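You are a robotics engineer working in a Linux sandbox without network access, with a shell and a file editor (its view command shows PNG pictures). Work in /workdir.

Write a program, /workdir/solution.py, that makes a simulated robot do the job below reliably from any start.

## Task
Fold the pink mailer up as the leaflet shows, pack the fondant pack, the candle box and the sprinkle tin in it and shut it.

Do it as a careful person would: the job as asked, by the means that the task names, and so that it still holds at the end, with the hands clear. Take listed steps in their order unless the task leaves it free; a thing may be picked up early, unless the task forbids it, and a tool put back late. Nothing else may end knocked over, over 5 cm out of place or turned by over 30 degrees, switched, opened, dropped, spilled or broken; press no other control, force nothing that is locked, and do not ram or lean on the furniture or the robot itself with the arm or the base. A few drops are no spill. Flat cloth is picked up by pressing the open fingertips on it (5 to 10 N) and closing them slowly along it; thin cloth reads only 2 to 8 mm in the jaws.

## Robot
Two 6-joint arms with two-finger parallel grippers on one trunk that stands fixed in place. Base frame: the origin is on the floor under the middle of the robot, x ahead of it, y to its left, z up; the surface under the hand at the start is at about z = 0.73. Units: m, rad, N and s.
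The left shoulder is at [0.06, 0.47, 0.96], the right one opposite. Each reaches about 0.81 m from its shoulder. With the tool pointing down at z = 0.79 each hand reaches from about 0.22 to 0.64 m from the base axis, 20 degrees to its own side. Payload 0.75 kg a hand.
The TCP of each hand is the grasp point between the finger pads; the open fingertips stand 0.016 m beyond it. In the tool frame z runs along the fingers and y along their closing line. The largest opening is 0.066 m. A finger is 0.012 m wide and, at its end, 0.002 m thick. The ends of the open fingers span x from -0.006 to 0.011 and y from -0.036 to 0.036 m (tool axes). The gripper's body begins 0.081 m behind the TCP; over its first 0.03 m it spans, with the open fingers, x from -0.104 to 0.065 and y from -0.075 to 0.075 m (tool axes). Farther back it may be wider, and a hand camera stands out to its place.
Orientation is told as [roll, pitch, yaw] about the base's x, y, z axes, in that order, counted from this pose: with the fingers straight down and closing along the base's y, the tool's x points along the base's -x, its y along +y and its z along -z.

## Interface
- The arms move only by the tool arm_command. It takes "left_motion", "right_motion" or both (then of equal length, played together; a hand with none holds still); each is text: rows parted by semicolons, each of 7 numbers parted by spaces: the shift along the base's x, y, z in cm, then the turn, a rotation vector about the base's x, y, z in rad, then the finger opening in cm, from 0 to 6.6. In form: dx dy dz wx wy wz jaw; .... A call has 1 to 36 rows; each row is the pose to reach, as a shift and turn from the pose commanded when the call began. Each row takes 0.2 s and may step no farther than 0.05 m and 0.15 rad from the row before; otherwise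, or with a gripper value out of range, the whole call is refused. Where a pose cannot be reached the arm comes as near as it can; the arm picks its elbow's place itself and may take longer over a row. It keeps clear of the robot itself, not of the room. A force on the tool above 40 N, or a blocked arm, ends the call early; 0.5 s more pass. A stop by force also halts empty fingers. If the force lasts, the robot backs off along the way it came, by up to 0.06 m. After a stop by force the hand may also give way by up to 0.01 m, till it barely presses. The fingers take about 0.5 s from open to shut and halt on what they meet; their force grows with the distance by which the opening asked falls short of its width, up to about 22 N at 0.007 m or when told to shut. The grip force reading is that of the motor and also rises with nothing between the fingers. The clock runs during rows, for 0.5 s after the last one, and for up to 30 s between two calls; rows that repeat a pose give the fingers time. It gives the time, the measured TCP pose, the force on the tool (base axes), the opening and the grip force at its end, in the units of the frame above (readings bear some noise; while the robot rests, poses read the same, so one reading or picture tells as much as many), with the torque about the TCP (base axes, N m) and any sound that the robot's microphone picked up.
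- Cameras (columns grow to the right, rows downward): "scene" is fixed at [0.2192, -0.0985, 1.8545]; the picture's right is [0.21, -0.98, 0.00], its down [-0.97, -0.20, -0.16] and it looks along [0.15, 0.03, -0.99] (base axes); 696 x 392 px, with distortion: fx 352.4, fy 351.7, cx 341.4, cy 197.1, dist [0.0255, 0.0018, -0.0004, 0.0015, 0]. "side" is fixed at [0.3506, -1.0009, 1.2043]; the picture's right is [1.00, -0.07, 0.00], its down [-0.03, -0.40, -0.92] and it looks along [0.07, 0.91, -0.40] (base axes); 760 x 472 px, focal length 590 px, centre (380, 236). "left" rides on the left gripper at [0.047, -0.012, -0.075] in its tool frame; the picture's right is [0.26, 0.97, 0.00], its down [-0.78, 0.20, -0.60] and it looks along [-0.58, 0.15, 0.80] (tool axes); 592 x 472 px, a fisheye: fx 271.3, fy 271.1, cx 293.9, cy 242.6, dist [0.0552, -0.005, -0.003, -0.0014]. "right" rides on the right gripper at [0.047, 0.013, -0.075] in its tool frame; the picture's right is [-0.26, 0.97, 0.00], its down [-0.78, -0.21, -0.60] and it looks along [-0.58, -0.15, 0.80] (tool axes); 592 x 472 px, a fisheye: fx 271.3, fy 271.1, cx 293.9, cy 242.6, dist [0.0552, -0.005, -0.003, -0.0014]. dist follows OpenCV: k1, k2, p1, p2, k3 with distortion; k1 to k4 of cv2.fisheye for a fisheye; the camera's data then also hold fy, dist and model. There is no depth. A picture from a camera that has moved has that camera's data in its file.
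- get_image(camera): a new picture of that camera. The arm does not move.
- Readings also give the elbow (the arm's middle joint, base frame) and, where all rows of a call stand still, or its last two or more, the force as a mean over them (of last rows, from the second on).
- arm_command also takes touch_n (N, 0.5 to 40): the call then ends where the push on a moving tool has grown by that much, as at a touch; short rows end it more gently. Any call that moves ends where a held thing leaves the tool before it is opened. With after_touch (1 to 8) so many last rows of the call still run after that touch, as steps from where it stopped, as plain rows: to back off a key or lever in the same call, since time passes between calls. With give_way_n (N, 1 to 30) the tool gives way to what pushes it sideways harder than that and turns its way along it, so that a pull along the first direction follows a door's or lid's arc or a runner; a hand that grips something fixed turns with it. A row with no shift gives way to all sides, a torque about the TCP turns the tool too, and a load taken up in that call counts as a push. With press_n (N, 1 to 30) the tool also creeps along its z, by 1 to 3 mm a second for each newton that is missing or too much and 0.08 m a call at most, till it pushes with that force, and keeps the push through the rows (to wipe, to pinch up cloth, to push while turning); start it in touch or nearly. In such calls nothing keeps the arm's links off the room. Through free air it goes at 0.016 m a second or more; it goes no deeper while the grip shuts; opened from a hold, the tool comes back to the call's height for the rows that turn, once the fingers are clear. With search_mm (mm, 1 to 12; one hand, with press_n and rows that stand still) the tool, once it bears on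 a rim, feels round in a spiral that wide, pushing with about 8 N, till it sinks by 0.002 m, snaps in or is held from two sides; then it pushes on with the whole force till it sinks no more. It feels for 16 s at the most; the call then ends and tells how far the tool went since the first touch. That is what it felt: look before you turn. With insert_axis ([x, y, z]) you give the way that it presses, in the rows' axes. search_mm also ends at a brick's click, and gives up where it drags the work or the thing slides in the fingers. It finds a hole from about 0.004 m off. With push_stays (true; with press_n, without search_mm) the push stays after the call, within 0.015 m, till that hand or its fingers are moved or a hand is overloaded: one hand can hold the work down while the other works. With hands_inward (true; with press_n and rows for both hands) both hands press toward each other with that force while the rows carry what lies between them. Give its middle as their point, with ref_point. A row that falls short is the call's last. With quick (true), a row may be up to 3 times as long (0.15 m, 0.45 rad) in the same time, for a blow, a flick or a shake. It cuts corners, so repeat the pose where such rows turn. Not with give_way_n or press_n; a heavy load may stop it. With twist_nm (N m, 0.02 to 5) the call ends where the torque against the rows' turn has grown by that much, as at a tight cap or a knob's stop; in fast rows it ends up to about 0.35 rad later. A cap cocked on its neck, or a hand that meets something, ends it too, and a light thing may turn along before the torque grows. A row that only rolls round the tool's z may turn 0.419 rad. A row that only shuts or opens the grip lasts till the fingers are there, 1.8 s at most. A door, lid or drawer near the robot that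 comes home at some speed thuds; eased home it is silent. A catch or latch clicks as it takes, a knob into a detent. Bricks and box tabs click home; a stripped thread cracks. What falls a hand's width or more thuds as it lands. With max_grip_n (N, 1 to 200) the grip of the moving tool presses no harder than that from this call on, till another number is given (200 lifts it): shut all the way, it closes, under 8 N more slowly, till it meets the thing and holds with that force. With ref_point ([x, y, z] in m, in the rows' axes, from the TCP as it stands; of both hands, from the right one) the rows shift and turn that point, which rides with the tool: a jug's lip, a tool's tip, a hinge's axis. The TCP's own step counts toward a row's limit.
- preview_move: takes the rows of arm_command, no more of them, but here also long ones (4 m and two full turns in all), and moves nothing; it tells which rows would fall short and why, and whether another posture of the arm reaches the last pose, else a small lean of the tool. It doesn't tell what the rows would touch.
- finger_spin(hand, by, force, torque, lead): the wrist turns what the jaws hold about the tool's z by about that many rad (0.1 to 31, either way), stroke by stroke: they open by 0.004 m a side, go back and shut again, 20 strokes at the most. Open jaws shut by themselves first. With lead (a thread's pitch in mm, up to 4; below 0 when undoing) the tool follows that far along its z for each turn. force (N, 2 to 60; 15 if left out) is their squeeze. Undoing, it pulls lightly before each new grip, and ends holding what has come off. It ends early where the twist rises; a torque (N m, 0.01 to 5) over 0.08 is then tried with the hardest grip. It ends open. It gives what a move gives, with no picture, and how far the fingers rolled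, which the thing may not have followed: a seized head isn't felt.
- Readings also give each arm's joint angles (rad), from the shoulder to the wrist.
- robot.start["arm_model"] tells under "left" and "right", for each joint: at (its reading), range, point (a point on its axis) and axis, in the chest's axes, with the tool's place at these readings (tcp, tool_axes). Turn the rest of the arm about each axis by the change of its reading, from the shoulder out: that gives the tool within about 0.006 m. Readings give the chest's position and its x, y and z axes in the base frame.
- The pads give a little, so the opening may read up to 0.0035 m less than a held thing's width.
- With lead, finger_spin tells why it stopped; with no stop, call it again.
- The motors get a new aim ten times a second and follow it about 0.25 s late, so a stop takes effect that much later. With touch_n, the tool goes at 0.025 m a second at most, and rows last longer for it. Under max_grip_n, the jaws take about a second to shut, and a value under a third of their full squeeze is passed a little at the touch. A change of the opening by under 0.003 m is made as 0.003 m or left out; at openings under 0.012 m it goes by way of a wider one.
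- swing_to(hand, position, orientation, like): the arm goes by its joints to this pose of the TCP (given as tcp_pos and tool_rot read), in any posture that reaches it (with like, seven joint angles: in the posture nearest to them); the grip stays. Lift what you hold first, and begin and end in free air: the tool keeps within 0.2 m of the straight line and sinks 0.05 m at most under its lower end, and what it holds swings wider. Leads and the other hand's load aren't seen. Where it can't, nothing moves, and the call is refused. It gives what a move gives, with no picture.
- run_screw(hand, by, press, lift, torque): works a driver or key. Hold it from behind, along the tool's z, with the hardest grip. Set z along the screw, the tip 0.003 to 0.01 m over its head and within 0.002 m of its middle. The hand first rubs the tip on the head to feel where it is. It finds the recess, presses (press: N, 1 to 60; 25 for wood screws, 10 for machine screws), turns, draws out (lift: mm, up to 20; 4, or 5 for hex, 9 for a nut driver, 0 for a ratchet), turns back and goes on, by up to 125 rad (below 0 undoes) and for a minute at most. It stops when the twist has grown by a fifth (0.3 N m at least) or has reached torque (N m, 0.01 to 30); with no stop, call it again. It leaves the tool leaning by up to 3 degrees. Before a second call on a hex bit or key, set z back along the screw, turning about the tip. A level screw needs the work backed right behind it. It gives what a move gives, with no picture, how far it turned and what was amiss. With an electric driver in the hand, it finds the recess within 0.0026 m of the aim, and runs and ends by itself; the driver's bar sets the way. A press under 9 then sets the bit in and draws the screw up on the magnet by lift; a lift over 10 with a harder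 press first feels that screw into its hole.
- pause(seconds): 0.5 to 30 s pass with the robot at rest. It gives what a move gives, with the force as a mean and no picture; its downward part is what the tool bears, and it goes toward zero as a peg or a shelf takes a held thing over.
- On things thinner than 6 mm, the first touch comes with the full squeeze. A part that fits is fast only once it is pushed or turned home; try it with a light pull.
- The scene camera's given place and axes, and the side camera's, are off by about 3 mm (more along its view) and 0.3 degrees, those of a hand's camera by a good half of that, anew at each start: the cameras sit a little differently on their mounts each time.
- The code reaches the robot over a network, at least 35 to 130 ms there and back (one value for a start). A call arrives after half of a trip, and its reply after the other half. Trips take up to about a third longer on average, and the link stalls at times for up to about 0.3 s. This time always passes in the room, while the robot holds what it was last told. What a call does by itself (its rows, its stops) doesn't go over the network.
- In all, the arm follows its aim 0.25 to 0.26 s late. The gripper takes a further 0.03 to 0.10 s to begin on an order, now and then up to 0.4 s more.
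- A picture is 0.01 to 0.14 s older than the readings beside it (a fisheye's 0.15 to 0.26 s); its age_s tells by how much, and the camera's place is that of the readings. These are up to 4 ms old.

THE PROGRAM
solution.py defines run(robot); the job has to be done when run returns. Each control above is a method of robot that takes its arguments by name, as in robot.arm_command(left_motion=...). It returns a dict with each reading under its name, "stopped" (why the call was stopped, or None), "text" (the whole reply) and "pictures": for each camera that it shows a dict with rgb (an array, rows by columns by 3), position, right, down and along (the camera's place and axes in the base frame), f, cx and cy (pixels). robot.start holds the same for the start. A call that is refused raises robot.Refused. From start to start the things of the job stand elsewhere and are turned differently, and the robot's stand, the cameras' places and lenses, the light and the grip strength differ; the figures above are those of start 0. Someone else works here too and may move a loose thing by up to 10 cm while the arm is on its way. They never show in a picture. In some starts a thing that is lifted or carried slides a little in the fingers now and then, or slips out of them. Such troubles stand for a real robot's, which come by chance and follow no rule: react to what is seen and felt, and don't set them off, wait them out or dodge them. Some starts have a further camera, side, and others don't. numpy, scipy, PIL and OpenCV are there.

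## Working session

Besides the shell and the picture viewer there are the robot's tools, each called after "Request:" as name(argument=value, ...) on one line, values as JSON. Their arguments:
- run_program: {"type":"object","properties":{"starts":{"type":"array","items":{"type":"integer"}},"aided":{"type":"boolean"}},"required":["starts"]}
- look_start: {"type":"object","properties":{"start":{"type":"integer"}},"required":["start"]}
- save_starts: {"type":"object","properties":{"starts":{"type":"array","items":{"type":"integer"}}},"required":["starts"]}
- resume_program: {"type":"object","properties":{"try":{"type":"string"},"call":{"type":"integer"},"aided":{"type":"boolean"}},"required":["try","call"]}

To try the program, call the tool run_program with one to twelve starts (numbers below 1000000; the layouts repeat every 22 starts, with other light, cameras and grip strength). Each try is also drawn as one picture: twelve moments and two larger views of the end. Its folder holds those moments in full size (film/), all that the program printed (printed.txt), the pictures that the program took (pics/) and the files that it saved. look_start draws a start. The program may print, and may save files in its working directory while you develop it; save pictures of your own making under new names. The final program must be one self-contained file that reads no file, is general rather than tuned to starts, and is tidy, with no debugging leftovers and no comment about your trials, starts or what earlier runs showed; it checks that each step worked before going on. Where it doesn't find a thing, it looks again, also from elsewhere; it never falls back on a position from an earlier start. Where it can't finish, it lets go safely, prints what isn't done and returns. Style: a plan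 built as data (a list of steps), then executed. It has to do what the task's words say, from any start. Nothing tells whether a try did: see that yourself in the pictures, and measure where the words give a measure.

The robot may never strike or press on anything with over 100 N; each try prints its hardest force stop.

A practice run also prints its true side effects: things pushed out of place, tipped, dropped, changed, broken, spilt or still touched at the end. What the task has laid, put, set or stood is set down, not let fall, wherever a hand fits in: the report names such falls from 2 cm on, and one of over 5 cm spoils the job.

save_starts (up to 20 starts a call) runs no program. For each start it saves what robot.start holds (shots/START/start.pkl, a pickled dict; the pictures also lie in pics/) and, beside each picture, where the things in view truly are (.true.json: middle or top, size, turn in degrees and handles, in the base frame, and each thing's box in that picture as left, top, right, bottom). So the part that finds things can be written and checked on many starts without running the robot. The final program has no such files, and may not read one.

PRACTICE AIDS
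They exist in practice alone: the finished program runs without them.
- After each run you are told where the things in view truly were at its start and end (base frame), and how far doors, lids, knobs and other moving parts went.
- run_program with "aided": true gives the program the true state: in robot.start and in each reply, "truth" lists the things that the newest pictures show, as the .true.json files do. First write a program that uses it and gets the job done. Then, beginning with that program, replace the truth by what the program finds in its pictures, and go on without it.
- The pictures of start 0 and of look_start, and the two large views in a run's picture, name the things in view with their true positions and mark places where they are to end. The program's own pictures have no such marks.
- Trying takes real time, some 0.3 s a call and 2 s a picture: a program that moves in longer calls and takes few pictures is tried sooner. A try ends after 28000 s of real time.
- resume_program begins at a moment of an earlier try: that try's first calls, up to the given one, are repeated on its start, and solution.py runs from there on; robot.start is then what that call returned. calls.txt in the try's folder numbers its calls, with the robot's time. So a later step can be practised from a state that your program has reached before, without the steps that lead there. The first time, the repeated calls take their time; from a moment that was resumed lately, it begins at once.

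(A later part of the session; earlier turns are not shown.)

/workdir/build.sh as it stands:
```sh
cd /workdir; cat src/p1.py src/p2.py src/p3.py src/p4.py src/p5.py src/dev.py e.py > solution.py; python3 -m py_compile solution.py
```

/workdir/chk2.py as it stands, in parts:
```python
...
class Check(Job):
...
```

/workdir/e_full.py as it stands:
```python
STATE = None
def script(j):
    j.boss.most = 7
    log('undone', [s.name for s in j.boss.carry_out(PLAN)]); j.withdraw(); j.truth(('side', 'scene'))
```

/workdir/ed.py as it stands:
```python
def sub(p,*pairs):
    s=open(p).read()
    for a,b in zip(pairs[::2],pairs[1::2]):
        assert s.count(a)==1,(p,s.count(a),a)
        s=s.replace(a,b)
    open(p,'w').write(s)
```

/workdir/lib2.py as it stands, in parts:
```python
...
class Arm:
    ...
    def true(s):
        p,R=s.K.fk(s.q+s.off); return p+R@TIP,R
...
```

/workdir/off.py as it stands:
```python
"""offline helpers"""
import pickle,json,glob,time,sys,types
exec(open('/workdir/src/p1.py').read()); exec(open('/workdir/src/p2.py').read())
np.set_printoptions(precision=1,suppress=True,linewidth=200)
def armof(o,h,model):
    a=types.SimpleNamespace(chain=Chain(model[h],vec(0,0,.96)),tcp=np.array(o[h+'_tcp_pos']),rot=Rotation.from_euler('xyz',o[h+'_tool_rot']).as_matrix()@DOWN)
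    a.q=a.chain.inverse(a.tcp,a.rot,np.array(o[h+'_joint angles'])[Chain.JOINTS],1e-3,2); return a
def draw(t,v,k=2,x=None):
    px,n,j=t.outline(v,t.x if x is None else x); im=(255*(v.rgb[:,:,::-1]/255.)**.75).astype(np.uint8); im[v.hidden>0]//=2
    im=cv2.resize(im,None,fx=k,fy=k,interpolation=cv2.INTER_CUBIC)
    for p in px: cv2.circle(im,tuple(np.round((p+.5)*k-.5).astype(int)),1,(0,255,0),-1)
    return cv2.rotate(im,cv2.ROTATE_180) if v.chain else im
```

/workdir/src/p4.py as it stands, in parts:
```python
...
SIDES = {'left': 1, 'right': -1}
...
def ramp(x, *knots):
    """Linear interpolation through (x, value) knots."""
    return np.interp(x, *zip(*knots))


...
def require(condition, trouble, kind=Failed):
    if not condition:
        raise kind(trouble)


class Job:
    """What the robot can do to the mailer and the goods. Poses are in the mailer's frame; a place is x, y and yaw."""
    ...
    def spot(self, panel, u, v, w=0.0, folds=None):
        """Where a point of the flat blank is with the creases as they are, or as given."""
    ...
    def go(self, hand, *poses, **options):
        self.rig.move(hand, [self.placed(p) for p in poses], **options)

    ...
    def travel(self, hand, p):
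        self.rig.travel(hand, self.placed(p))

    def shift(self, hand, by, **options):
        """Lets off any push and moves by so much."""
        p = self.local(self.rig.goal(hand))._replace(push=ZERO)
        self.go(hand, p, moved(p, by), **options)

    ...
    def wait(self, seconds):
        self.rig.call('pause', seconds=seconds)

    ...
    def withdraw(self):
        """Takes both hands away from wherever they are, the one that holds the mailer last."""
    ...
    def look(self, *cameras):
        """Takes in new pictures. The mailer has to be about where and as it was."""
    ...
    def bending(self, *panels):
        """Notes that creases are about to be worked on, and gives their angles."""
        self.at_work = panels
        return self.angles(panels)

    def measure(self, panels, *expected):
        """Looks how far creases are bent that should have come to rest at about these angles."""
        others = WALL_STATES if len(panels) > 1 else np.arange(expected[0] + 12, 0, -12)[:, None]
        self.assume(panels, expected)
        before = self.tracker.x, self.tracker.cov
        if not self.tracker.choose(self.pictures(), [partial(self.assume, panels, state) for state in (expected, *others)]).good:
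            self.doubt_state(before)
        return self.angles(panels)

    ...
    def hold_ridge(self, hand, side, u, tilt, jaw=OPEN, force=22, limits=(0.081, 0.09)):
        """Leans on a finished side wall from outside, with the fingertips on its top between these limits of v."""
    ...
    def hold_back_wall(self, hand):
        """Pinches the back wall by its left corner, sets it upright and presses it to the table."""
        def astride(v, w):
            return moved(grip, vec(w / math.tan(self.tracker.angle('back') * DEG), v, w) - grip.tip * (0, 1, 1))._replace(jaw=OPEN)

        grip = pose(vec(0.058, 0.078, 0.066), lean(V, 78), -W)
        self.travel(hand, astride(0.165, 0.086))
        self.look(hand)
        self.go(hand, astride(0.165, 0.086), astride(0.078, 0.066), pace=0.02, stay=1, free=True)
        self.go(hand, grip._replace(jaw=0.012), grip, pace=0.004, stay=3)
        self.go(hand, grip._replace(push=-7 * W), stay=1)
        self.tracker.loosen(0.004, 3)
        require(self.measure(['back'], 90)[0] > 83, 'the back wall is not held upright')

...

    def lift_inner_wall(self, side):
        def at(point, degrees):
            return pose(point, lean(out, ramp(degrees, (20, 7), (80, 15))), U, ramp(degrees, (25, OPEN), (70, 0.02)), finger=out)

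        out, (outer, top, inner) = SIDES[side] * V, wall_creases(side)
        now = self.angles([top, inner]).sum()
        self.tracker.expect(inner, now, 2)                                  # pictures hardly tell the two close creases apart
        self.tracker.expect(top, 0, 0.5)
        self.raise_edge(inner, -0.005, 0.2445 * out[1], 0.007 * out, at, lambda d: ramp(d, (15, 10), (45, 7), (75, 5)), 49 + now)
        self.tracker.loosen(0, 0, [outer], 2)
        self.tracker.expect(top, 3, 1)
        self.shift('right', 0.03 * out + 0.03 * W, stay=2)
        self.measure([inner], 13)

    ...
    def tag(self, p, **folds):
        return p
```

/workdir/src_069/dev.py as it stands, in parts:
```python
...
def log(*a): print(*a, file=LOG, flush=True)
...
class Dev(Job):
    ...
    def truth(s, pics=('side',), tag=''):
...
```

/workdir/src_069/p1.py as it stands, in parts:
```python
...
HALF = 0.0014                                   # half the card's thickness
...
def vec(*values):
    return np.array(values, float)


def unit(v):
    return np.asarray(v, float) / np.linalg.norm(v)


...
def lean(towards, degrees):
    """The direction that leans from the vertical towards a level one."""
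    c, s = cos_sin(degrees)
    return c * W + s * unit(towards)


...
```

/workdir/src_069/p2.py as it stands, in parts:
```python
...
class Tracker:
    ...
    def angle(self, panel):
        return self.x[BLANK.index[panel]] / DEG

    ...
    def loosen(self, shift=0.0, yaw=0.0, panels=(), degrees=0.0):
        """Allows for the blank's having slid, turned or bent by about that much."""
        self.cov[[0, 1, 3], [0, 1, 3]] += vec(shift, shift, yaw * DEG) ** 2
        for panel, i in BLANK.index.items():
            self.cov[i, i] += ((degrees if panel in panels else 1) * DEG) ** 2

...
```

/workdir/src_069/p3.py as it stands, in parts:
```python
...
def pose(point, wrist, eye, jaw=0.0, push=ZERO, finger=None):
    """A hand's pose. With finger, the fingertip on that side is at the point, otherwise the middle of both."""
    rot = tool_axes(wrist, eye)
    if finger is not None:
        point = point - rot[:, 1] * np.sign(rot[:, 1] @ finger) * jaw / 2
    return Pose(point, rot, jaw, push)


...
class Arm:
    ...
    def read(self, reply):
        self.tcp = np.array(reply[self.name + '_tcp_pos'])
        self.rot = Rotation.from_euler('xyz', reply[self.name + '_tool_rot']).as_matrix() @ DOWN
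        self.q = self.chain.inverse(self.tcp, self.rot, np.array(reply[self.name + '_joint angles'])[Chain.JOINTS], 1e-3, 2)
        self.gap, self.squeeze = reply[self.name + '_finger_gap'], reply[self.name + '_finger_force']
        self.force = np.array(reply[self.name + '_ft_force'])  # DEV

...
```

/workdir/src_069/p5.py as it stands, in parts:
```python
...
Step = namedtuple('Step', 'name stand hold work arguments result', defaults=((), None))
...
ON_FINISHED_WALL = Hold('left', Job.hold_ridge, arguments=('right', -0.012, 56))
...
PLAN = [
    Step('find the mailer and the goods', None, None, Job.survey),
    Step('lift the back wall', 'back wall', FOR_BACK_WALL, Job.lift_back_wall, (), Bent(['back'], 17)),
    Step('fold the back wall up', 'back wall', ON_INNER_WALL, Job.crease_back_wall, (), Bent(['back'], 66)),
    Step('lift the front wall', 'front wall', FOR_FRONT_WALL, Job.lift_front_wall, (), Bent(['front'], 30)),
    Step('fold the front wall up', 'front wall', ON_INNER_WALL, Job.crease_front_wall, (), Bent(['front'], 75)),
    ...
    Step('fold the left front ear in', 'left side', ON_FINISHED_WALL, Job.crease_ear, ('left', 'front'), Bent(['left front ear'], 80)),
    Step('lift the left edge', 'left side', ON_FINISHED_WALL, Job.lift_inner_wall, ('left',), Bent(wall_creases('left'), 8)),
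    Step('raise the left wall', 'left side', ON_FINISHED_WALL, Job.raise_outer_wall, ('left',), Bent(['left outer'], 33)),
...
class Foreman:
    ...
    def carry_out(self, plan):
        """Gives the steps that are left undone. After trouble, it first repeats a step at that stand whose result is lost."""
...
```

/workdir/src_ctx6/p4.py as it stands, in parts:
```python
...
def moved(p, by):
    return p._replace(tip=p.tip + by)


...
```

```bash
cd /workdir; cat chk.py; echo ------; cat c3.py; echo ------; cat c11.py; echo -----; cat t12.py
```

```text
"""design checker: ideal execution with clearance checks.  from chk import *; j=Check(cx,cy,a); j.step(); j.report()"""
import pickle,types,sys,os
from scipy.spatial import cKDTree
for f in ('p1','p2','p3','p4','p5'): exec(compile(open('/workdir/src/%s.py'%f).read(),f,'exec'))
np.set_printoptions(precision=2,suppress=True,linewidth=200)
def _box(x,y,z,d=0.008):
    g=[np.linspace(a,b,max(2,int(abs(b-a)/d)+1)) for a,b in (x,y,z)]; P=np.stack(np.meshgrid(*g,indexing='ij'),-1); m=np.ones(P.shape[:3],bool); m[1:-1,1:-1,1:-1]=0; return P[m]
PARTS={'rail':_box((-.03,.03),(-.075,.075),(-.111,-.081)),'d405':_box((-.104,-.03),(-.025,.025),(-.13,-.081)),'eye':_box((.03,.065),(-.03,.03),(-.10,-.062)),'wrist':_box((-.03,.03),(-.04,.04),(-.22,-.111))}
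def cloud(gap):
    P=[];L=[]
    for s in (1,-1):
        for d in np.arange(0,0.098,0.004):
            e=min(d,.06); t=.002+e*.38
            q=[(x,s*(gap/2+y),.016-d) for x in np.linspace(-.001-min(d*.14+max(0,d-.04)*.5,.025),.0085+e*.31,3+int(d/.008)) for y in (0,t)]; P+=q; L+=['tip' if d<.025 else 'finger']*len(q)
    for k,v in PARTS.items(): P+=list(v); L+=[k]*len(v)
    return np.array(P),np.array(L)
CL={}
TAGS={}
class Stub:
    def __init__(s): s.start=pickle.load(open('/workdir/shots/0/start.pkl','rb'))
class CRig(Rig):
    def call(s,*a,**k): return {'text':'','stopped':None}
    def where(s,h): return s.goal(h)
    def view(s,c): return None
    def travel(s,h,goal):
        arm=s.arms[h]; q=arm.chain.posture(goal.tip-goal.rot@TIP,goal.rot); f=sys._getframe()
        while f.f_code.co_name in ('travel','park'): f=f.f_back
        if q is not None and os.environ.get('T'):
            r=Room(s,h,max(arm.jaw,goal.jaw)); c=r.clearances(arm.aim)*1000,r.clearances(q)*1000; N=BLANK.names+['plate','table','far','sl','sr']+['good']*len(s.obstacles)+['mate']
            if min(map(min,c))<16: print('      travel %s:%d %s from %.0f %s to %.0f %s'%(f.f_code.co_name,f.f_lineno,h[0],c[0].min(),N[c[0].argmin()],c[1].min(),N[c[1].argmin()]))
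        Rig.travel(s,h,goal)
    def anchor(s,*a): pass
    def swing(s,h,o,like): s.arms[h].q=s.arms[h].aim
    def move(s,hand,goals,pace=0.04,stay=0,free=False,**o):
        arm=s.arms[hand]; last=s.goal(hand); f=sys._getframe()
        while f.f_code.co_name in ('move','go','travel','shift','<lambda>','let_go','park'): f=f.f_back
        key='%s:%d %s'%(f.f_code.co_name,f.f_lineno,hand[0]); x=s.tracker.x; self_x=x.copy()
        for g in goals:
            sh,an=apart(last,g); n=math.ceil(max(sh/.015,an/.2,.5)); x0=x.copy(); tag=TAGS.get(id(g.tip),(None,{}))[1]
            for k,p in enumerate(between(last,g,n)):
                for nm,d in tag.items(): i=BLANK.index[nm]; x[i]=x0[i]+(d*DEG-x0[i])*(k+1)/n
                q0=arm.aim; arm.next_order(p); arm.q=arm.aim; arm.gap=arm.jaw; s.job.examine(key,hand,p,tag,abs(arm.aim-q0).max())
            last=g
        return ''
class Check(Job):
    def __init__(s,cx,cy,a,**ang):
        Job.__init__(s,Stub()); s.rig.__class__=CRig; s.rig.job=s; s.quick=False; s.tracker.x[[0,1,3]]=cx,cy,a*DEG; s.bad={}; s.set(**ang)
        for h,arm in s.rig.arms.items(): p=PARKED[h]; arm.q=arm.aim=arm.chain.posture(p.tip-p.rot@TIP,p.rot)
    def set(s,**ang):
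        for k,d in ang.items(): s.tracker.expect(k.replace('_',' '),d,1)
    def tag(s,p,**folds): p=p._replace(tip=p.tip.copy()); TAGS[id(p.tip)]=(p,{k.replace('_',' '):v for k,v in folds.items()}); return p
    def placed(s,p,place=None):
        q=Job.placed(s,p,place)
        if id(p.tip) in TAGS: TAGS[id(q.tip)]=(q,TAGS[id(p.tip)][1])
        return q
    def look(s,*c): return Fit(50,0)
    def find_mailer(s,*a): pass
    def find_goods(s,*n): s.note_obstacles()
    def sight(s,view,name): return s.goods[name]
    def has_load(s): return True
    def shows_in_box(s,name,camera):
        if camera!='scene': v,rest=s.free_spot(GOODS[name]); s.packed[name]=v-.023,v+.023,rest+.017; s.note_obstacles()
        return name in s.packed
    def carry(s,place):
        s.quick,q=True,s.quick; Job.carry(s,place); s.quick=q
    def measure(s,panels,*state):
        for p,d in zip(panels,state): s.tracker.expect(p,d,1)
        if os.environ.get('S'): s.surround()
        return vec(*state)
    def wait(s,t): s.rig.clicks+=2
    def pts(s,h):
        arm=s.rig.arms[h]; k=round(arm.jaw*200)
        if k not in CL: CL[k]=cloud(k/200)
        p,R,J,_=arm.chain.joints(arm.aim); return CL[k][0]@R.T+p,CL[k][1],np.linspace(J[2],J[4],14),J
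    def examine(s,key,h,p,tag,dq):
        b=s.bad.setdefault(key,{}); at=(' @%d'%list(tag.values())[0]) if tag else ''
        def note(k,v):
            if v<b.get(k,(9e9,))[0]: b[k]=(v,at)
        arm=s.rig.arms[h]; q=arm.aim; P,L,F,J=s.pts(h); r=np.linalg.norm(J[4]-J[1]); e=np.linalg.norm(s.rig.goal(h).tip-p.tip)
        if r>.595 or e>1e-3: note('REACH',-(r+e)*1000)
        m=np.minimum(q-arm.chain.limits[:,0],arm.chain.limits[:,1]-q)
        if m.min()<.1: note('LIMIT%d'%m.argmin(),m.min()/DEG)
        if abs(q[4])<.25: note('q5',abs(q[4])/DEG)
        d=np.linalg.norm(np.maximum(np.c_[P[:,0]-.18,np.abs(P[:,2]-.803)-.03],0),axis=1)
        if d.min()<.012: note('plate-'+L[d.argmin()],d.min()*1000)
        body=(L!='tip')&(L!='finger'); d=P[body,2].min()-TABLE
        if d<.012: note('table',d*1000)
        for nm,(gx,gy,ga) in s.goods.items():
            if nm in s.packed: continue
            pl=block(vec(gx,gy,TABLE),(GOODS[nm].length/2,GOODS[nm].width/2,.025),ga); d=(P@pl[:,:3].T-pl[:,3]).max(1)
            if d.min()<.012 and not key.startswith(('pick','pack','set_down')) or d.min()<.002 and L[d.argmin()]!='tip': note(nm[:4]+'/'+L[d.argmin()],d.min()*1000)
        if s.board is not None and not key.startswith('pick'):
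            pl=block(vec(*s.board[:2],TABLE),BOARD,s.board[2]); d=(P@pl[:,:3].T-pl[:,3]).max(1)
            if d.min()<.008: note('board/'+L[d.argmin()],d.min()*1000)
        if s.quick: return
        P2,L2,F2,_=s.pts(other(h)); T=cKDTree(P); d,i=T.query(P2,distance_upper_bound=.02)
        if d.min()<.015: note('hands %s-%s'%(L[i[d.argmin()]],L2[d.argmin()]),d.min()*1000)
        d=min(T.query(F2)[0].min(),cKDTree(P2).query(F)[0].min())-.035
        if d<.015: note('forearm',d*1000)
        rots,shifts,_=BLANK.place(s.tracker.x); PP=np.vstack([P,F]); LL=np.r_[L,['forearm']*len(F)]; pad=(LL=='forearm')*.035
        for nm,pl,R,t in zip(BLANK.names,BLANK.planes,rots,shifts):
            d=(((PP-t)@R)@pl[:,:3].T-pl[:,3]).max(1)-pad; flat=abs(R[2,2])>.99 and t[2]<.74
            d[(LL=='tip')&(flat or any(nm==k or k in nm or (k=='back' and nm in('lid','tuck')) or k[:5] in('left ','right') and k.split()[1] in('inner','outer') and nm.split()[-1] in('inner','outer','top') for k in tag))]=1
            if d.min()<(.02 if LL[d.argmin()]=="forearm" else .006): note('%s/%s'%(nm,LL[d.argmin()]),d.min()*1000)
    def report(s):
        for k,b in s.bad.items():
            if b: print('  ',k,'; '.join('%s %.0f%s'%(n,v,at) for n,(v,at) in b.items()))
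        s.bad={}
------
"""whole plan on a layout, ideal execution"""
from chk import *
import lay,time,os
def make(n):
    T,c,a,B=lay.layout(n); j=Check(*c,a)
    for g in GOODS:
        if g in T: j.goods[g]=vec(*T[g]['centre'][:2],T[g].get('yaw',0)*DEG)
    j.board=vec(*B.mean(0),math.atan2(*(B[0]-B[1])[::-1])); j.note_obstacles()
    def sight(v,g,top): return j.placed(pose(ZERO,W,U)).tip
    j.tracker.sight=sight
    return j
if __name__=='__main__':
  for n in map(int,sys.argv[2:]):
    j=make(n); j.quick=sys.argv[1]=='q'; f=Foreman(j); print('#',n,j.place*(1,1,1/DEG),list(k[:4] for k in j.goods)); st=None
    for step in PLAN[1:int(os.environ.get('N',99))]:
        if step.arguments and step.work is Job.pack and step.arguments[0] not in j.goods: continue
        try: f.do(step)
        except Failed as e: print('  FAILED',step.name,e)
        if str(f.stand)!=st: st=str(f.stand); print(' >',f.stand[0],(f.stand[1]*(1000,1000,1/DEG)).round(),'gap %.0f'%(1000*f.gap_to_board(j.place)))
        j.report()
------
"""clearances of the raise stroke for a few lines of attack"""
import chk2 as chk
from chk2 import *
import inspect,textwrap
src=open('/workdir/src/p4.py').read(); i=src.index('    def raise_outer_wall'); body=textwrap.dedent(src[i:src.index('    def on_inner_wall')])
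for u,ln,eye in ((-.01,.3,0),(.002,.3,0),(.002,.3,.3),(0,.15,0),(0.003,.45,0)):
  b=body.replace('-0.01, 0.2445','%g, 0.2445'%u).replace('out - 0.3 * U','out - %g * U'%ln).replace(', U), **folds',', U + %g * out), **folds'%eye); ns={}; exec(b,vars(chk),ns)
  for side,place,ang in (('right',(.4,-.28,35),dict(back=88)),('left',(.36,-.21,193),dict(back=90,right_outer=90,right_top=86,right_inner=94))):
    for lid in (0,10):
      j=Check(*place,front=88,lid=lid,**ang,**{side+'_back_ear':90,side+'_front_ear':95,side+'_inner':14}); ns['raise_outer_wall'](j,side)
      d=min(min(min(v[0] for k,v in b_.items() if any(w in k for w in ('wing','lid','tuck','REACH','LIMIT','plate'))) if any(any(w in k for w in ('wing','lid','tuck','REACH','LIMIT','plate')) for k in b_) else 99 for b_ in [bb]) for bb in j.bad.values())
      print(u,ln,eye,side,lid,[('%s %.0f%s'%(n,v,at)) for bb in j.bad.values() for n,(v,at) in bb.items() if 'inner' not in n])
-----
"""room between the side flap and the wing, from the true angles in the pictures of a step"""
import sys,re,glob,pickle
from off import *
def gap(T,side):
    x=np.zeros(BLANK.size); x[2]=HALF
    for n,t in (('back','back wall'),('lid','lid'),(side+' wing',side+' lid wing')): x[BLANK.index[n]]=T[t]*DEG
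    r,s,_=BLANK.place(x); k=BLANK.names.index(side+' wing'); g=1 if side=='left' else -1
    return [1000*(r[k]@vec(u,g*v,HALF)+s[k])[0] for u,v in ((.148,.117),(.183,.146))]
for d in sorted(glob.glob('/workdir/runs/%s'%sys.argv[1])):
    marks=[(int(a),int(b) if b else 99) for a,b in re.findall(r'== s(\d+) t=\d+ (\d+)?',open(d+'/log.txt').read())]+[(9999,99)]
    Vs=pickle.load(open(d+'/views.pkl','rb')); o=[]
    for step in map(int,sys.argv[2:]):
        k=[i for i,m in enumerate(marks) if m[1]==step]
        if not k: continue
        side='left' if step>10 else 'right'; T={}
        for v in Vs:
            T.update({n:t['now'] for n,t in v['T'].items() if 'now' in t})
            if v['n']>marks[k[0]][0] and v['camera']=='right': break
        o.append('%d: b%.1f l%.1f w%.1f u%s'%(step,T['back wall'],T['lid'],T[side+' lid wing'],np.array(gap(T,side))))
    print(d[-12:],' | '.join(o))
```

```bash
cd /workdir; export OMP_NUM_THREADS=1; cp e_full.py e.py; python3 t12.py '069*' 9 10 14 15; cat chk2.py | head -20; diff chk.py chk2.py
```

```text
069_start132 9: b89.7 l1.0 w0.1 u[57.7 57.2] | 10: b89.9 l0.7 w0.1 u[57.5 57.1] | 14: b89.8 l0.1 w1.3 u[57.1 56.5] | 15: b89.8 l0.1 w1.3 u[57.1 56.5]
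069_start133 9: b90.4 l1.3 w0.1 u[56.6 55.5] | 10: b90.3 l1.0 w0.1 u[56.8 55.9] | 14: b90.1 l0.4 w1.3 u[56.5 55.6] | 15: b90.1 l0.4 w1.3 u[56.5 55.6]
069_start136 9: b89.3 l1.4 w0.0 u[58.3 57.9] | 10: b89.4 l1.3 w0.0 u[58.2 57.7] | 14: b89.4 l0.2 w1.3 u[57.7 57.3] | 15: b89.4 l0.2 w1.3 u[57.7 57.3]
069_start137 9: b89.5 l0.8 w0.0 u[58.2 58. ] | 10: b89.7 l0.8 w0.0 u[57.8 57.5] | 14: b89.7 l0.2 w1.2 u[57.3 56.7] | 15: b89.7 l0.2 w1.2 u[57.3 56.7]
069_start138 9: b90.2 l1.3 w0.0 u[56.9 56. ] | 10: b90.2 l1.1 w0.0 u[57.  56.2] | 14: b90.1 l0.3 w1.3 u[56.6 55.7] | 15: b90.1 l0.3 w1.3 u[56.6 55.7]
069_start139 9: b88.7 l4.9 w0.0 u[58.3 56.1] | 10: b89.1 l4.7 w0.0 u[57.7 55.4] | 14: b89.5 l4.9 w1.3 u[56.2 52.9]
069_start140 9: b90.6 l0.9 w0.0 u[56.4 55.5] | 10: b90.5 l0.8 w0.0 u[56.6 55.8] | 14: b90.0 l0.1 w1.3 u[56.8 56.1] | 15: b90.0 l0.1 w1.3 u[56.8 56.1]
069_start142 9: b90.1 l1.2 w0.0 u[57.1 56.3] | 10: b90.4 l0.9 w0.0 u[56.7 55.9] | 14: b90.2 l0.3 w1.3 u[56.4 55.4] | 15: b90.2 l0.3 w1.3 u[56.4 55.4]
069_start144 9: b89.9 l1.1 w0.0 u[57.4 56.8] | 10: b89.7 l1.1 w0.0 u[57.8 57.3] | 14: b89.4 l0.5 w1.1 u[57.7 57.2] | 15: b89.4 l0.5 w1.1 u[57.7 57.2]
069_start145 9: b89.5 l1.5 w0.0 u[58.  57.3] | 10: b89.8 l1.2 w0.0 u[57.6 57. ] | 14: b89.8 l0.5 w1.3 u[57.  56.1] | 15: b89.8 l0.4 w1.3 u[57.  56.2]
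069_start152 9: b90.2 l1.3 w0.0 u[56.9 56. ] | 10: b90.4 l1.3 w0.0 u[56.6 55.6] | 14: b90.2 l0.4 w1.3 u[56.4 55.4] | 15: b90.2 l0.4 w1.3 u[56.4 55.4]
069_start153 9: b90.5 l1.2 w0.0 u[56.5 55.5] | 10: b90.7 l1.1 w0.0 u[56.2 55.1] | 14: b90.4 l-0.0 w1.3 u[56.2 55.3] | 15: b90.4 l-0.0 w1.3 u[56.2 55.3]
"""design checker: ideal execution with clearance checks.  from chk import *; j=Check(cx,cy,a); j.step(); j.report()"""
import pickle,types,sys,os
from scipy.spatial import cKDTree
for f in ('p1','p2','p3','p4','p5'): exec(compile(open('/workdir/src/%s.py'%f).read(),f,'exec'))
np.set_printoptions(precision=2,suppress=True,linewidth=200)
def _box(x,y,z,d=0.008):
    g=[np.linspace(a,b,max(2,int(abs(b-a)/d)+1)) for a,b in (x,y,z)]; P=np.stack(np.meshgrid(*g,indexing='ij'),-1); m=np.ones(P.shape[:3],bool); m[1:-1,1:-1,1:-1]=0; return P[m]
PARTS={'rail':_box((-.03,.03),(-.075,.075),(-.111,-.081)),'d405':_box((-.104,-.03),(-.025,.025),(-.13,-.081)),'eye':_box((.03,.065),(-.03,.03),(-.10,-.062)),'wrist':_box((-.03,.03),(-.04,.04),(-.22,-.111))}
def cloud(gap):
    P=[];L=[]
    for s in (1,-1):
        for d in np.arange(0,0.098,0.004):
            e=min(d,.06); t=.002+e*.38
            q=[(x,s*(gap/2+y),.016-d) for x in np.linspace(-.001-min(d*.14+max(0,d-.04)*.5,.025),.0085+e*.31,3+int(d/.008)) for y in (0,t)]; P+=q; L+=['tip' if d<.025 else 'finger']*len(q)
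    for k,v in PARTS.items(): P+=list(v); L+=[k]*len(v)
    return np.array(P),np.array(L)
CL={}
TAGS={}
class Stub:
    def __init__(s): s.start=pickle.load(open('/workdir/shots/0/start.pkl','rb'))
104c104
<             if d.min()<(.02 if LL[d.argmin()]=="forearm" else .006): note('%s/%s'%(nm,LL[d.argmin()]),d.min()*1000)
---
>             if d.min()<(.02 if LL[d.argmin()]=="forearm" else .03 if nm.split()[-1] in ("wing","lid","tuck") else .006): note('%s/%s'%(nm,LL[d.argmin()]),d.min()*1000)
```

```bash
cd /workdir; export OMP_NUM_THREADS=1; python3 - <<'E'
from ed import sub
sub('src/p4.py','''    def lift_inner_wall(self, side):
''','''    def ease_wing_back(self, side):
        """Bends a wing back a little, since the side wall would only just pass it on its way up."""
        def at(degrees, clear=0.0):
            folds = {wing: degrees, 'lid': lid + (clear == 0) * ramp(degrees, (-25, -6), (0, 0))}
            point, beyond = (self.spot(wing, 0.19, 0.13 * s, w, folds) for w in (HALF + 0.003 + clear, -1))
            return self.tag(pose(point, lean(s * V - 0.4 * U, 60), W, 0, (clear == 0) * 2 * unit(beyond - point)), **folds)

        s, wing = SIDES[side], side + ' wing'
        now, lid = self.bending(wing)[0], self.tracker.angle('lid')
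        start = at(now, 0.015)
        self.travel('right', moved(start, -0.05 * start.rot[:, 2]))
        self.look('right')
        self.go('right', start, *(at(d) for d in np.linspace(now, -36, 5)), pace=0.008)
        self.wait(6)
        self.go('right', at(-20, 0.006), start, pace=0.012)
        self.tracker.loosen(0.002, 1, ['lid'], 3)
        self.shift('right', -0.06 * start.rot[:, 2], stay=2)
        self.measure([wing], -12)

    def lift_inner_wall(self, side):
''')
E
cat > c12.py <<'E'
import chk2 as chk
from chk2 import *
import textwrap
src=open('/workdir/src/p4.py').read(); i=src.index('    def ease_wing_back'); body=textwrap.dedent(src[i:src.index('    def lift_inner_wall')])
for k,tilt,eye in ((.4,60,'W'),(.4,72,'W'),(.3,66,'W'),(1,50,'U'),(.4,60,'U'),(.4,60,'-U'),(.6,55,'W')):
  b=body.replace('lean(s * V - 0.4 * U, 60), W','lean(s * V - %g * U, %g), %s'%(k,tilt,eye)); ns={}; exec(b,vars(chk),ns)
  for place in ((.36,-.21,193),(.375,-.235,198),(.345,-.235,188)):
      j=Check(*place,front=88,lid=2,back=90,right_outer=90,right_top=86,right_inner=94,left_back_ear=90,left_front_ear=95)
      j.hold_ridge('left','right',-0.012,56); j.bad={}
      try: ns['ease_wing_back'](j,'left')
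      except Failed as e: print('F',e)
      print(k,tilt,eye,place[2],j.rig.arms['right'].aim,[('%s %.0f%s'%(n,v,at)) for bb in j.bad.values() for n,(v,at) in bb.items() if v<20])
E
python3 c12.py
```

```text
0.4 60 W 193 [-0.17  0.54  1.72  0.68  1.72  0.59] ['left wing/finger 5 @0', 'left wing/finger 11 @-20', 'left wing/finger 11']
0.4 60 W 198 [-0.18  0.66  1.49  0.62  1.85  0.59] ['left wing/finger 5 @0', 'left wing/finger 11 @-20', 'left wing/finger 11']
0.4 60 W 188 [-0.27  0.45  1.89  0.66  1.67  0.53] ['left wing/finger 5 @0', 'left wing/finger 11 @-20', 'left wing/finger 11', 'left wing/tip 17']
0.4 72 W 193 [-0.2   0.69  1.65  0.75  1.85  0.54] ['left wing/finger 9 @-18', 'left wing/finger 14 @0', 'left wing/finger 14', 'left wing/tip 18']
0.4 72 W 198 [-0.21  0.81  1.4   0.7   2.    0.58] ['left wing/finger 9 @-18', 'left wing/finger 14 @0', 'left wing/finger 14', 'left wing/tip 18']
0.4 72 W 188 [-0.31  0.61  1.82  0.72  1.8   0.47] ['left wing/finger 9 @-18', 'left wing/finger 14 @0', 'left wing/finger 14', 'left wing/tip 18']
0.3 66 W 193 [-0.22  0.58  1.76  0.75  1.73  0.57] ['left wing/finger 7 @0', 'left wing/finger 10 @-20', 'left wing/finger 10', 'left wing/tip 15']
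0.3 66 W 198 [-0.23  0.7   1.53  0.7   1.87  0.59] ['left wing/finger 7 @0', 'left wing/finger 10 @-20', 'left wing/finger 10', 'left wing/tip 16']
0.3 66 W 188 [-0.33  0.5   1.92  0.73  1.69  0.5 ] ['left wing/finger 7 @0', 'left wing/finger 10 @-20', 'left wing/finger 10', 'left wing/tip 15']
1 50 U 193 [ 0.03  0.57  1.5   0.46  1.83 -0.47] ['left wing/finger 6 @0', 'left wing/finger 15 @-20', 'left wing/tip 14']
1 50 U 198 [ 0.01  0.68  1.3   0.39  1.95 -0.52] ['left wing/finger 6 @0', 'left wing/finger 15 @-20', 'left wing/tip 14']
1 50 U 188 [-0.06  0.46  1.69  0.45  1.75 -0.51] ['left wing/finger 6 @0', 'left wing/finger 15 @-20', 'left wing/tip 14']
0.4 60 U 193 [-0.16  0.54  1.71  0.68  1.73 -0.77] ['left wing/finger 3 @0', 'left wing/finger 12 @-20', 'left wing/finger 14']
0.4 60 U 198 [-0.17  0.66  1.49  0.63  1.86 -0.77] ['left wing/finger 3 @0', 'left wing/finger 12 @-20', 'left wing/finger 14']
0.4 60 U 188 [-0.26  0.45  1.88  0.66  1.67 -0.83] ['left wing/finger 3 @0', 'left wing/finger 12 @-20', 'left wing/finger 14']
0.4 60 -U 193 [-0.17  0.52  1.74  0.67  1.72  2.36] ['left wing/finger 3 @0', 'left wing/finger 15 @-20', 'left wing/tip 13']
0.4 60 -U 198 [-0.18  0.64  1.52  0.62  1.85  2.36] ['left wing/finger 3 @0', 'left wing/finger 15 @-20', 'left wing/tip 13']
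0.4 60 -U 188 [-0.28  0.43  1.9   0.66  1.67  2.3 ] ['left wing/finger 3 @0', 'left wing/finger 15 @-20', 'left wing/tip 13']
0.6 55 W 193 [-0.09  0.54  1.63  0.58  1.76  0.58] ['left wing/finger 4 @0', 'left wing/finger 12 @-20', 'left wing/finger 14']
0.6 55 W 198 [-0.1   0.66  1.41  0.52  1.89  0.56] ['left wing/finger 4 @0', 'left wing/finger 12 @-20', 'left wing/finger 14']
0.6 55 W 188 [-0.18  0.45  1.8   0.57  1.7   0.53] ['left wing/finger 4 @0', 'left wing/finger 12 @-20', 'left wing/finger 14']
```

```bash
cd /workdir; ls shots/0 shots/0/pics | head -20; python3 - <<'E'
import json,glob
f=glob.glob('/workdir/shots/0/**/*scene*.true.json',recursive=True)[0]
T=json.load(open(f))
T=T if isinstance(T,list) else T.get('things',T)
for t in T:
    if 'wing' in str(t.get('name')) or t.get('name','').endswith('lid'): print(t)
E
```

```text
shots/0:
pics
start.pkl

shots/0/pics:
000_left.json
000_left.png
000_left.true.json
000_right.json
000_right.png
000_right.true.json
000_scene.json
000_scene.png
000_scene.true.json
000_side.json
000_side.png
000_side.true.json
{'name': 'pink mailer lid', 'centre': [0.488, -0.301, 0.731], 'moves': 'turns', 'axis': [-0.08, -1.0, 0.0], 'pivot': [0.431, -0.296, 0.731], 'now': -0.0, 'shut_open': [90.0, 0.0], 'box': [392, 162, 448, 209]}
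{'name': 'pink mailer right lid wing', 'centre': [0.479, -0.41, 0.731], 'handles': [[0.487, -0.44, 0.731]], 'moves': 'turns', 'axis': [-1.0, 0.08, 0.0], 'pivot': [0.479, -0.383, 0.731], 'now': 0.0, 'shut_open': [90.0, 0.0], 'box': [441, 181, 461, 209]}
```

```bash
cd /workdir; export OMP_NUM_THREADS=1; python3 - <<'E'
from ed import sub
sub('src/p4.py','lean(s * V - 0.4 * U, 60), W','lean(s * V - 0.4 * U, 66), W',
'''        self.measure([wing], -12)
''','''        require(self.measure([wing], -12)[0] < -3, 'the %s wing is not bent back' % side, Missed)
''','grip = pose(vec(0.058, 0.078, 0.066), lean(V, 78), -W)','grip = pose(vec(0.0595, 0.078, 0.066), lean(V, 78), -W)',
"self.measure(['back'], 90)[0] > 83","self.measure(['back'], 89)[0] > 82")
sub('src/p5.py','''    Step('lift the left edge',''','''    Step('ease the left wing back', 'left side', ON_FINISHED_WALL, Job.ease_wing_back, ('left',)),
    Step('lift the left edge',''')
E
grep -n "def expect" -A12 src/p2.py; grep -n "clip\|max(" src/p2.py
cat > e.py <<'E'
STATE = '069_start139/s339.pkl'
def script(j):
    j.boss.most = 3; j.said = {}; j.watch = ('left wing', 'lid')
    log('undone', [s.name for s in j.boss.carry_out([PLAN[13]] + PLAN[15:])]); j.withdraw(); j.truth(('side', 'scene'))
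E
bash build.sh; python3 c3.py f 7 2>&1 | grep -A8 "left side"
```

```text
104:    def expect(self, panel, degrees, spread):
105-        self.reset(BLANK.index[panel], degrees * DEG, spread * DEG)
106-
107-    def loosen(self, shift=0.0, yaw=0.0, panels=(), degrees=0.0):
108-        """Allows for the blank's having slid, turned or bent by about that much."""
109-        self.cov[[0, 1, 3], [0, 1, 3]] += vec(shift, shift, yaw * DEG) ** 2
110-        for panel, i in BLANK.index.items():
111-            self.cov[i, i] += ((degrees if panel in panels else 1) * DEG) ** 2
112-
113-    def arm_moved(self, hand):
114-        self.cov[self.offsets[hand], self.offsets[hand]] += np.eye(6) * 0.003 ** 2
115-
116-    def calibrate(self, view):
75:        return self.misses < max(0.25 * self.hits, 15)
136:            off = steps[3:-3][rise.argmax(1)]
137:            weight = (rise.max(1) > 15) / (1 + (3 * off / span) ** 2)
192:        span = np.clip(2.5 * share * np.sqrt(np.sum(jac @ self.cov * jac, 1)), 3, 40)
193:        steps = np.arange(-2 * int(span.max(initial=3)) - 4, 2 * int(span.max(initial=3)) + 5) / 2
201:        return np.where(score.max(1) > 0, steps[score.argmax(1)], np.nan), span, jac, shown
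234:        _, fit, self.x, self.cov = max(tried, key=lambda t: t[0])
256:            row, column = np.unravel_index(scores.argmax(), scores.shape)
257:            best = max(best, (scores.max(), (*grid[row + 70, column + 70, :2], yaw)))
276:        middle = some[np.sum(np.linalg.norm(some[:, None] - some, axis=2) < 0.04, 1).argmax()]
 > left side [ 360. -210.  193.] gap 79
   let_go_of_back_wall:309 l back/tip -1; lid/tip 2; left back ear/tip -1; left wing/finger 2
   press:81 l right front ear/tip 2; right outer/tip 1; right top/tip -1; right inner/tip 3
   crease_ear:494 r table 8 @152; left back ear/finger 6 @0; left top/rail 5 @152; left inner/rail 6 @152; left outer/rail 5 @152
   crease_ear:497 r table 8 @152; left front ear/eye 4 @152; left outer/rail 5 @152; left top/rail 5 @152; left inner/rail 5 @152
   crease_ear:494 r left front ear/finger -1 @13; front/finger 4 @152
   raise_edge:413 r left inner/tip 0
   raise_outer_wall:555 r left inner/tip 4
   crease_wall_top:573 r left inner/finger 1 @44
```

```bash
cd /workdir; python3 - <<'E'
from ed import sub
sub('src/p4.py','np.arange(expected[0] + 12, 0, -12)[:, None]','np.arange(expected[0] + 12, min(expected[0] - 13, 0), -12)[:, None]')
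E
bash build.sh
```

```text
(no output)
```

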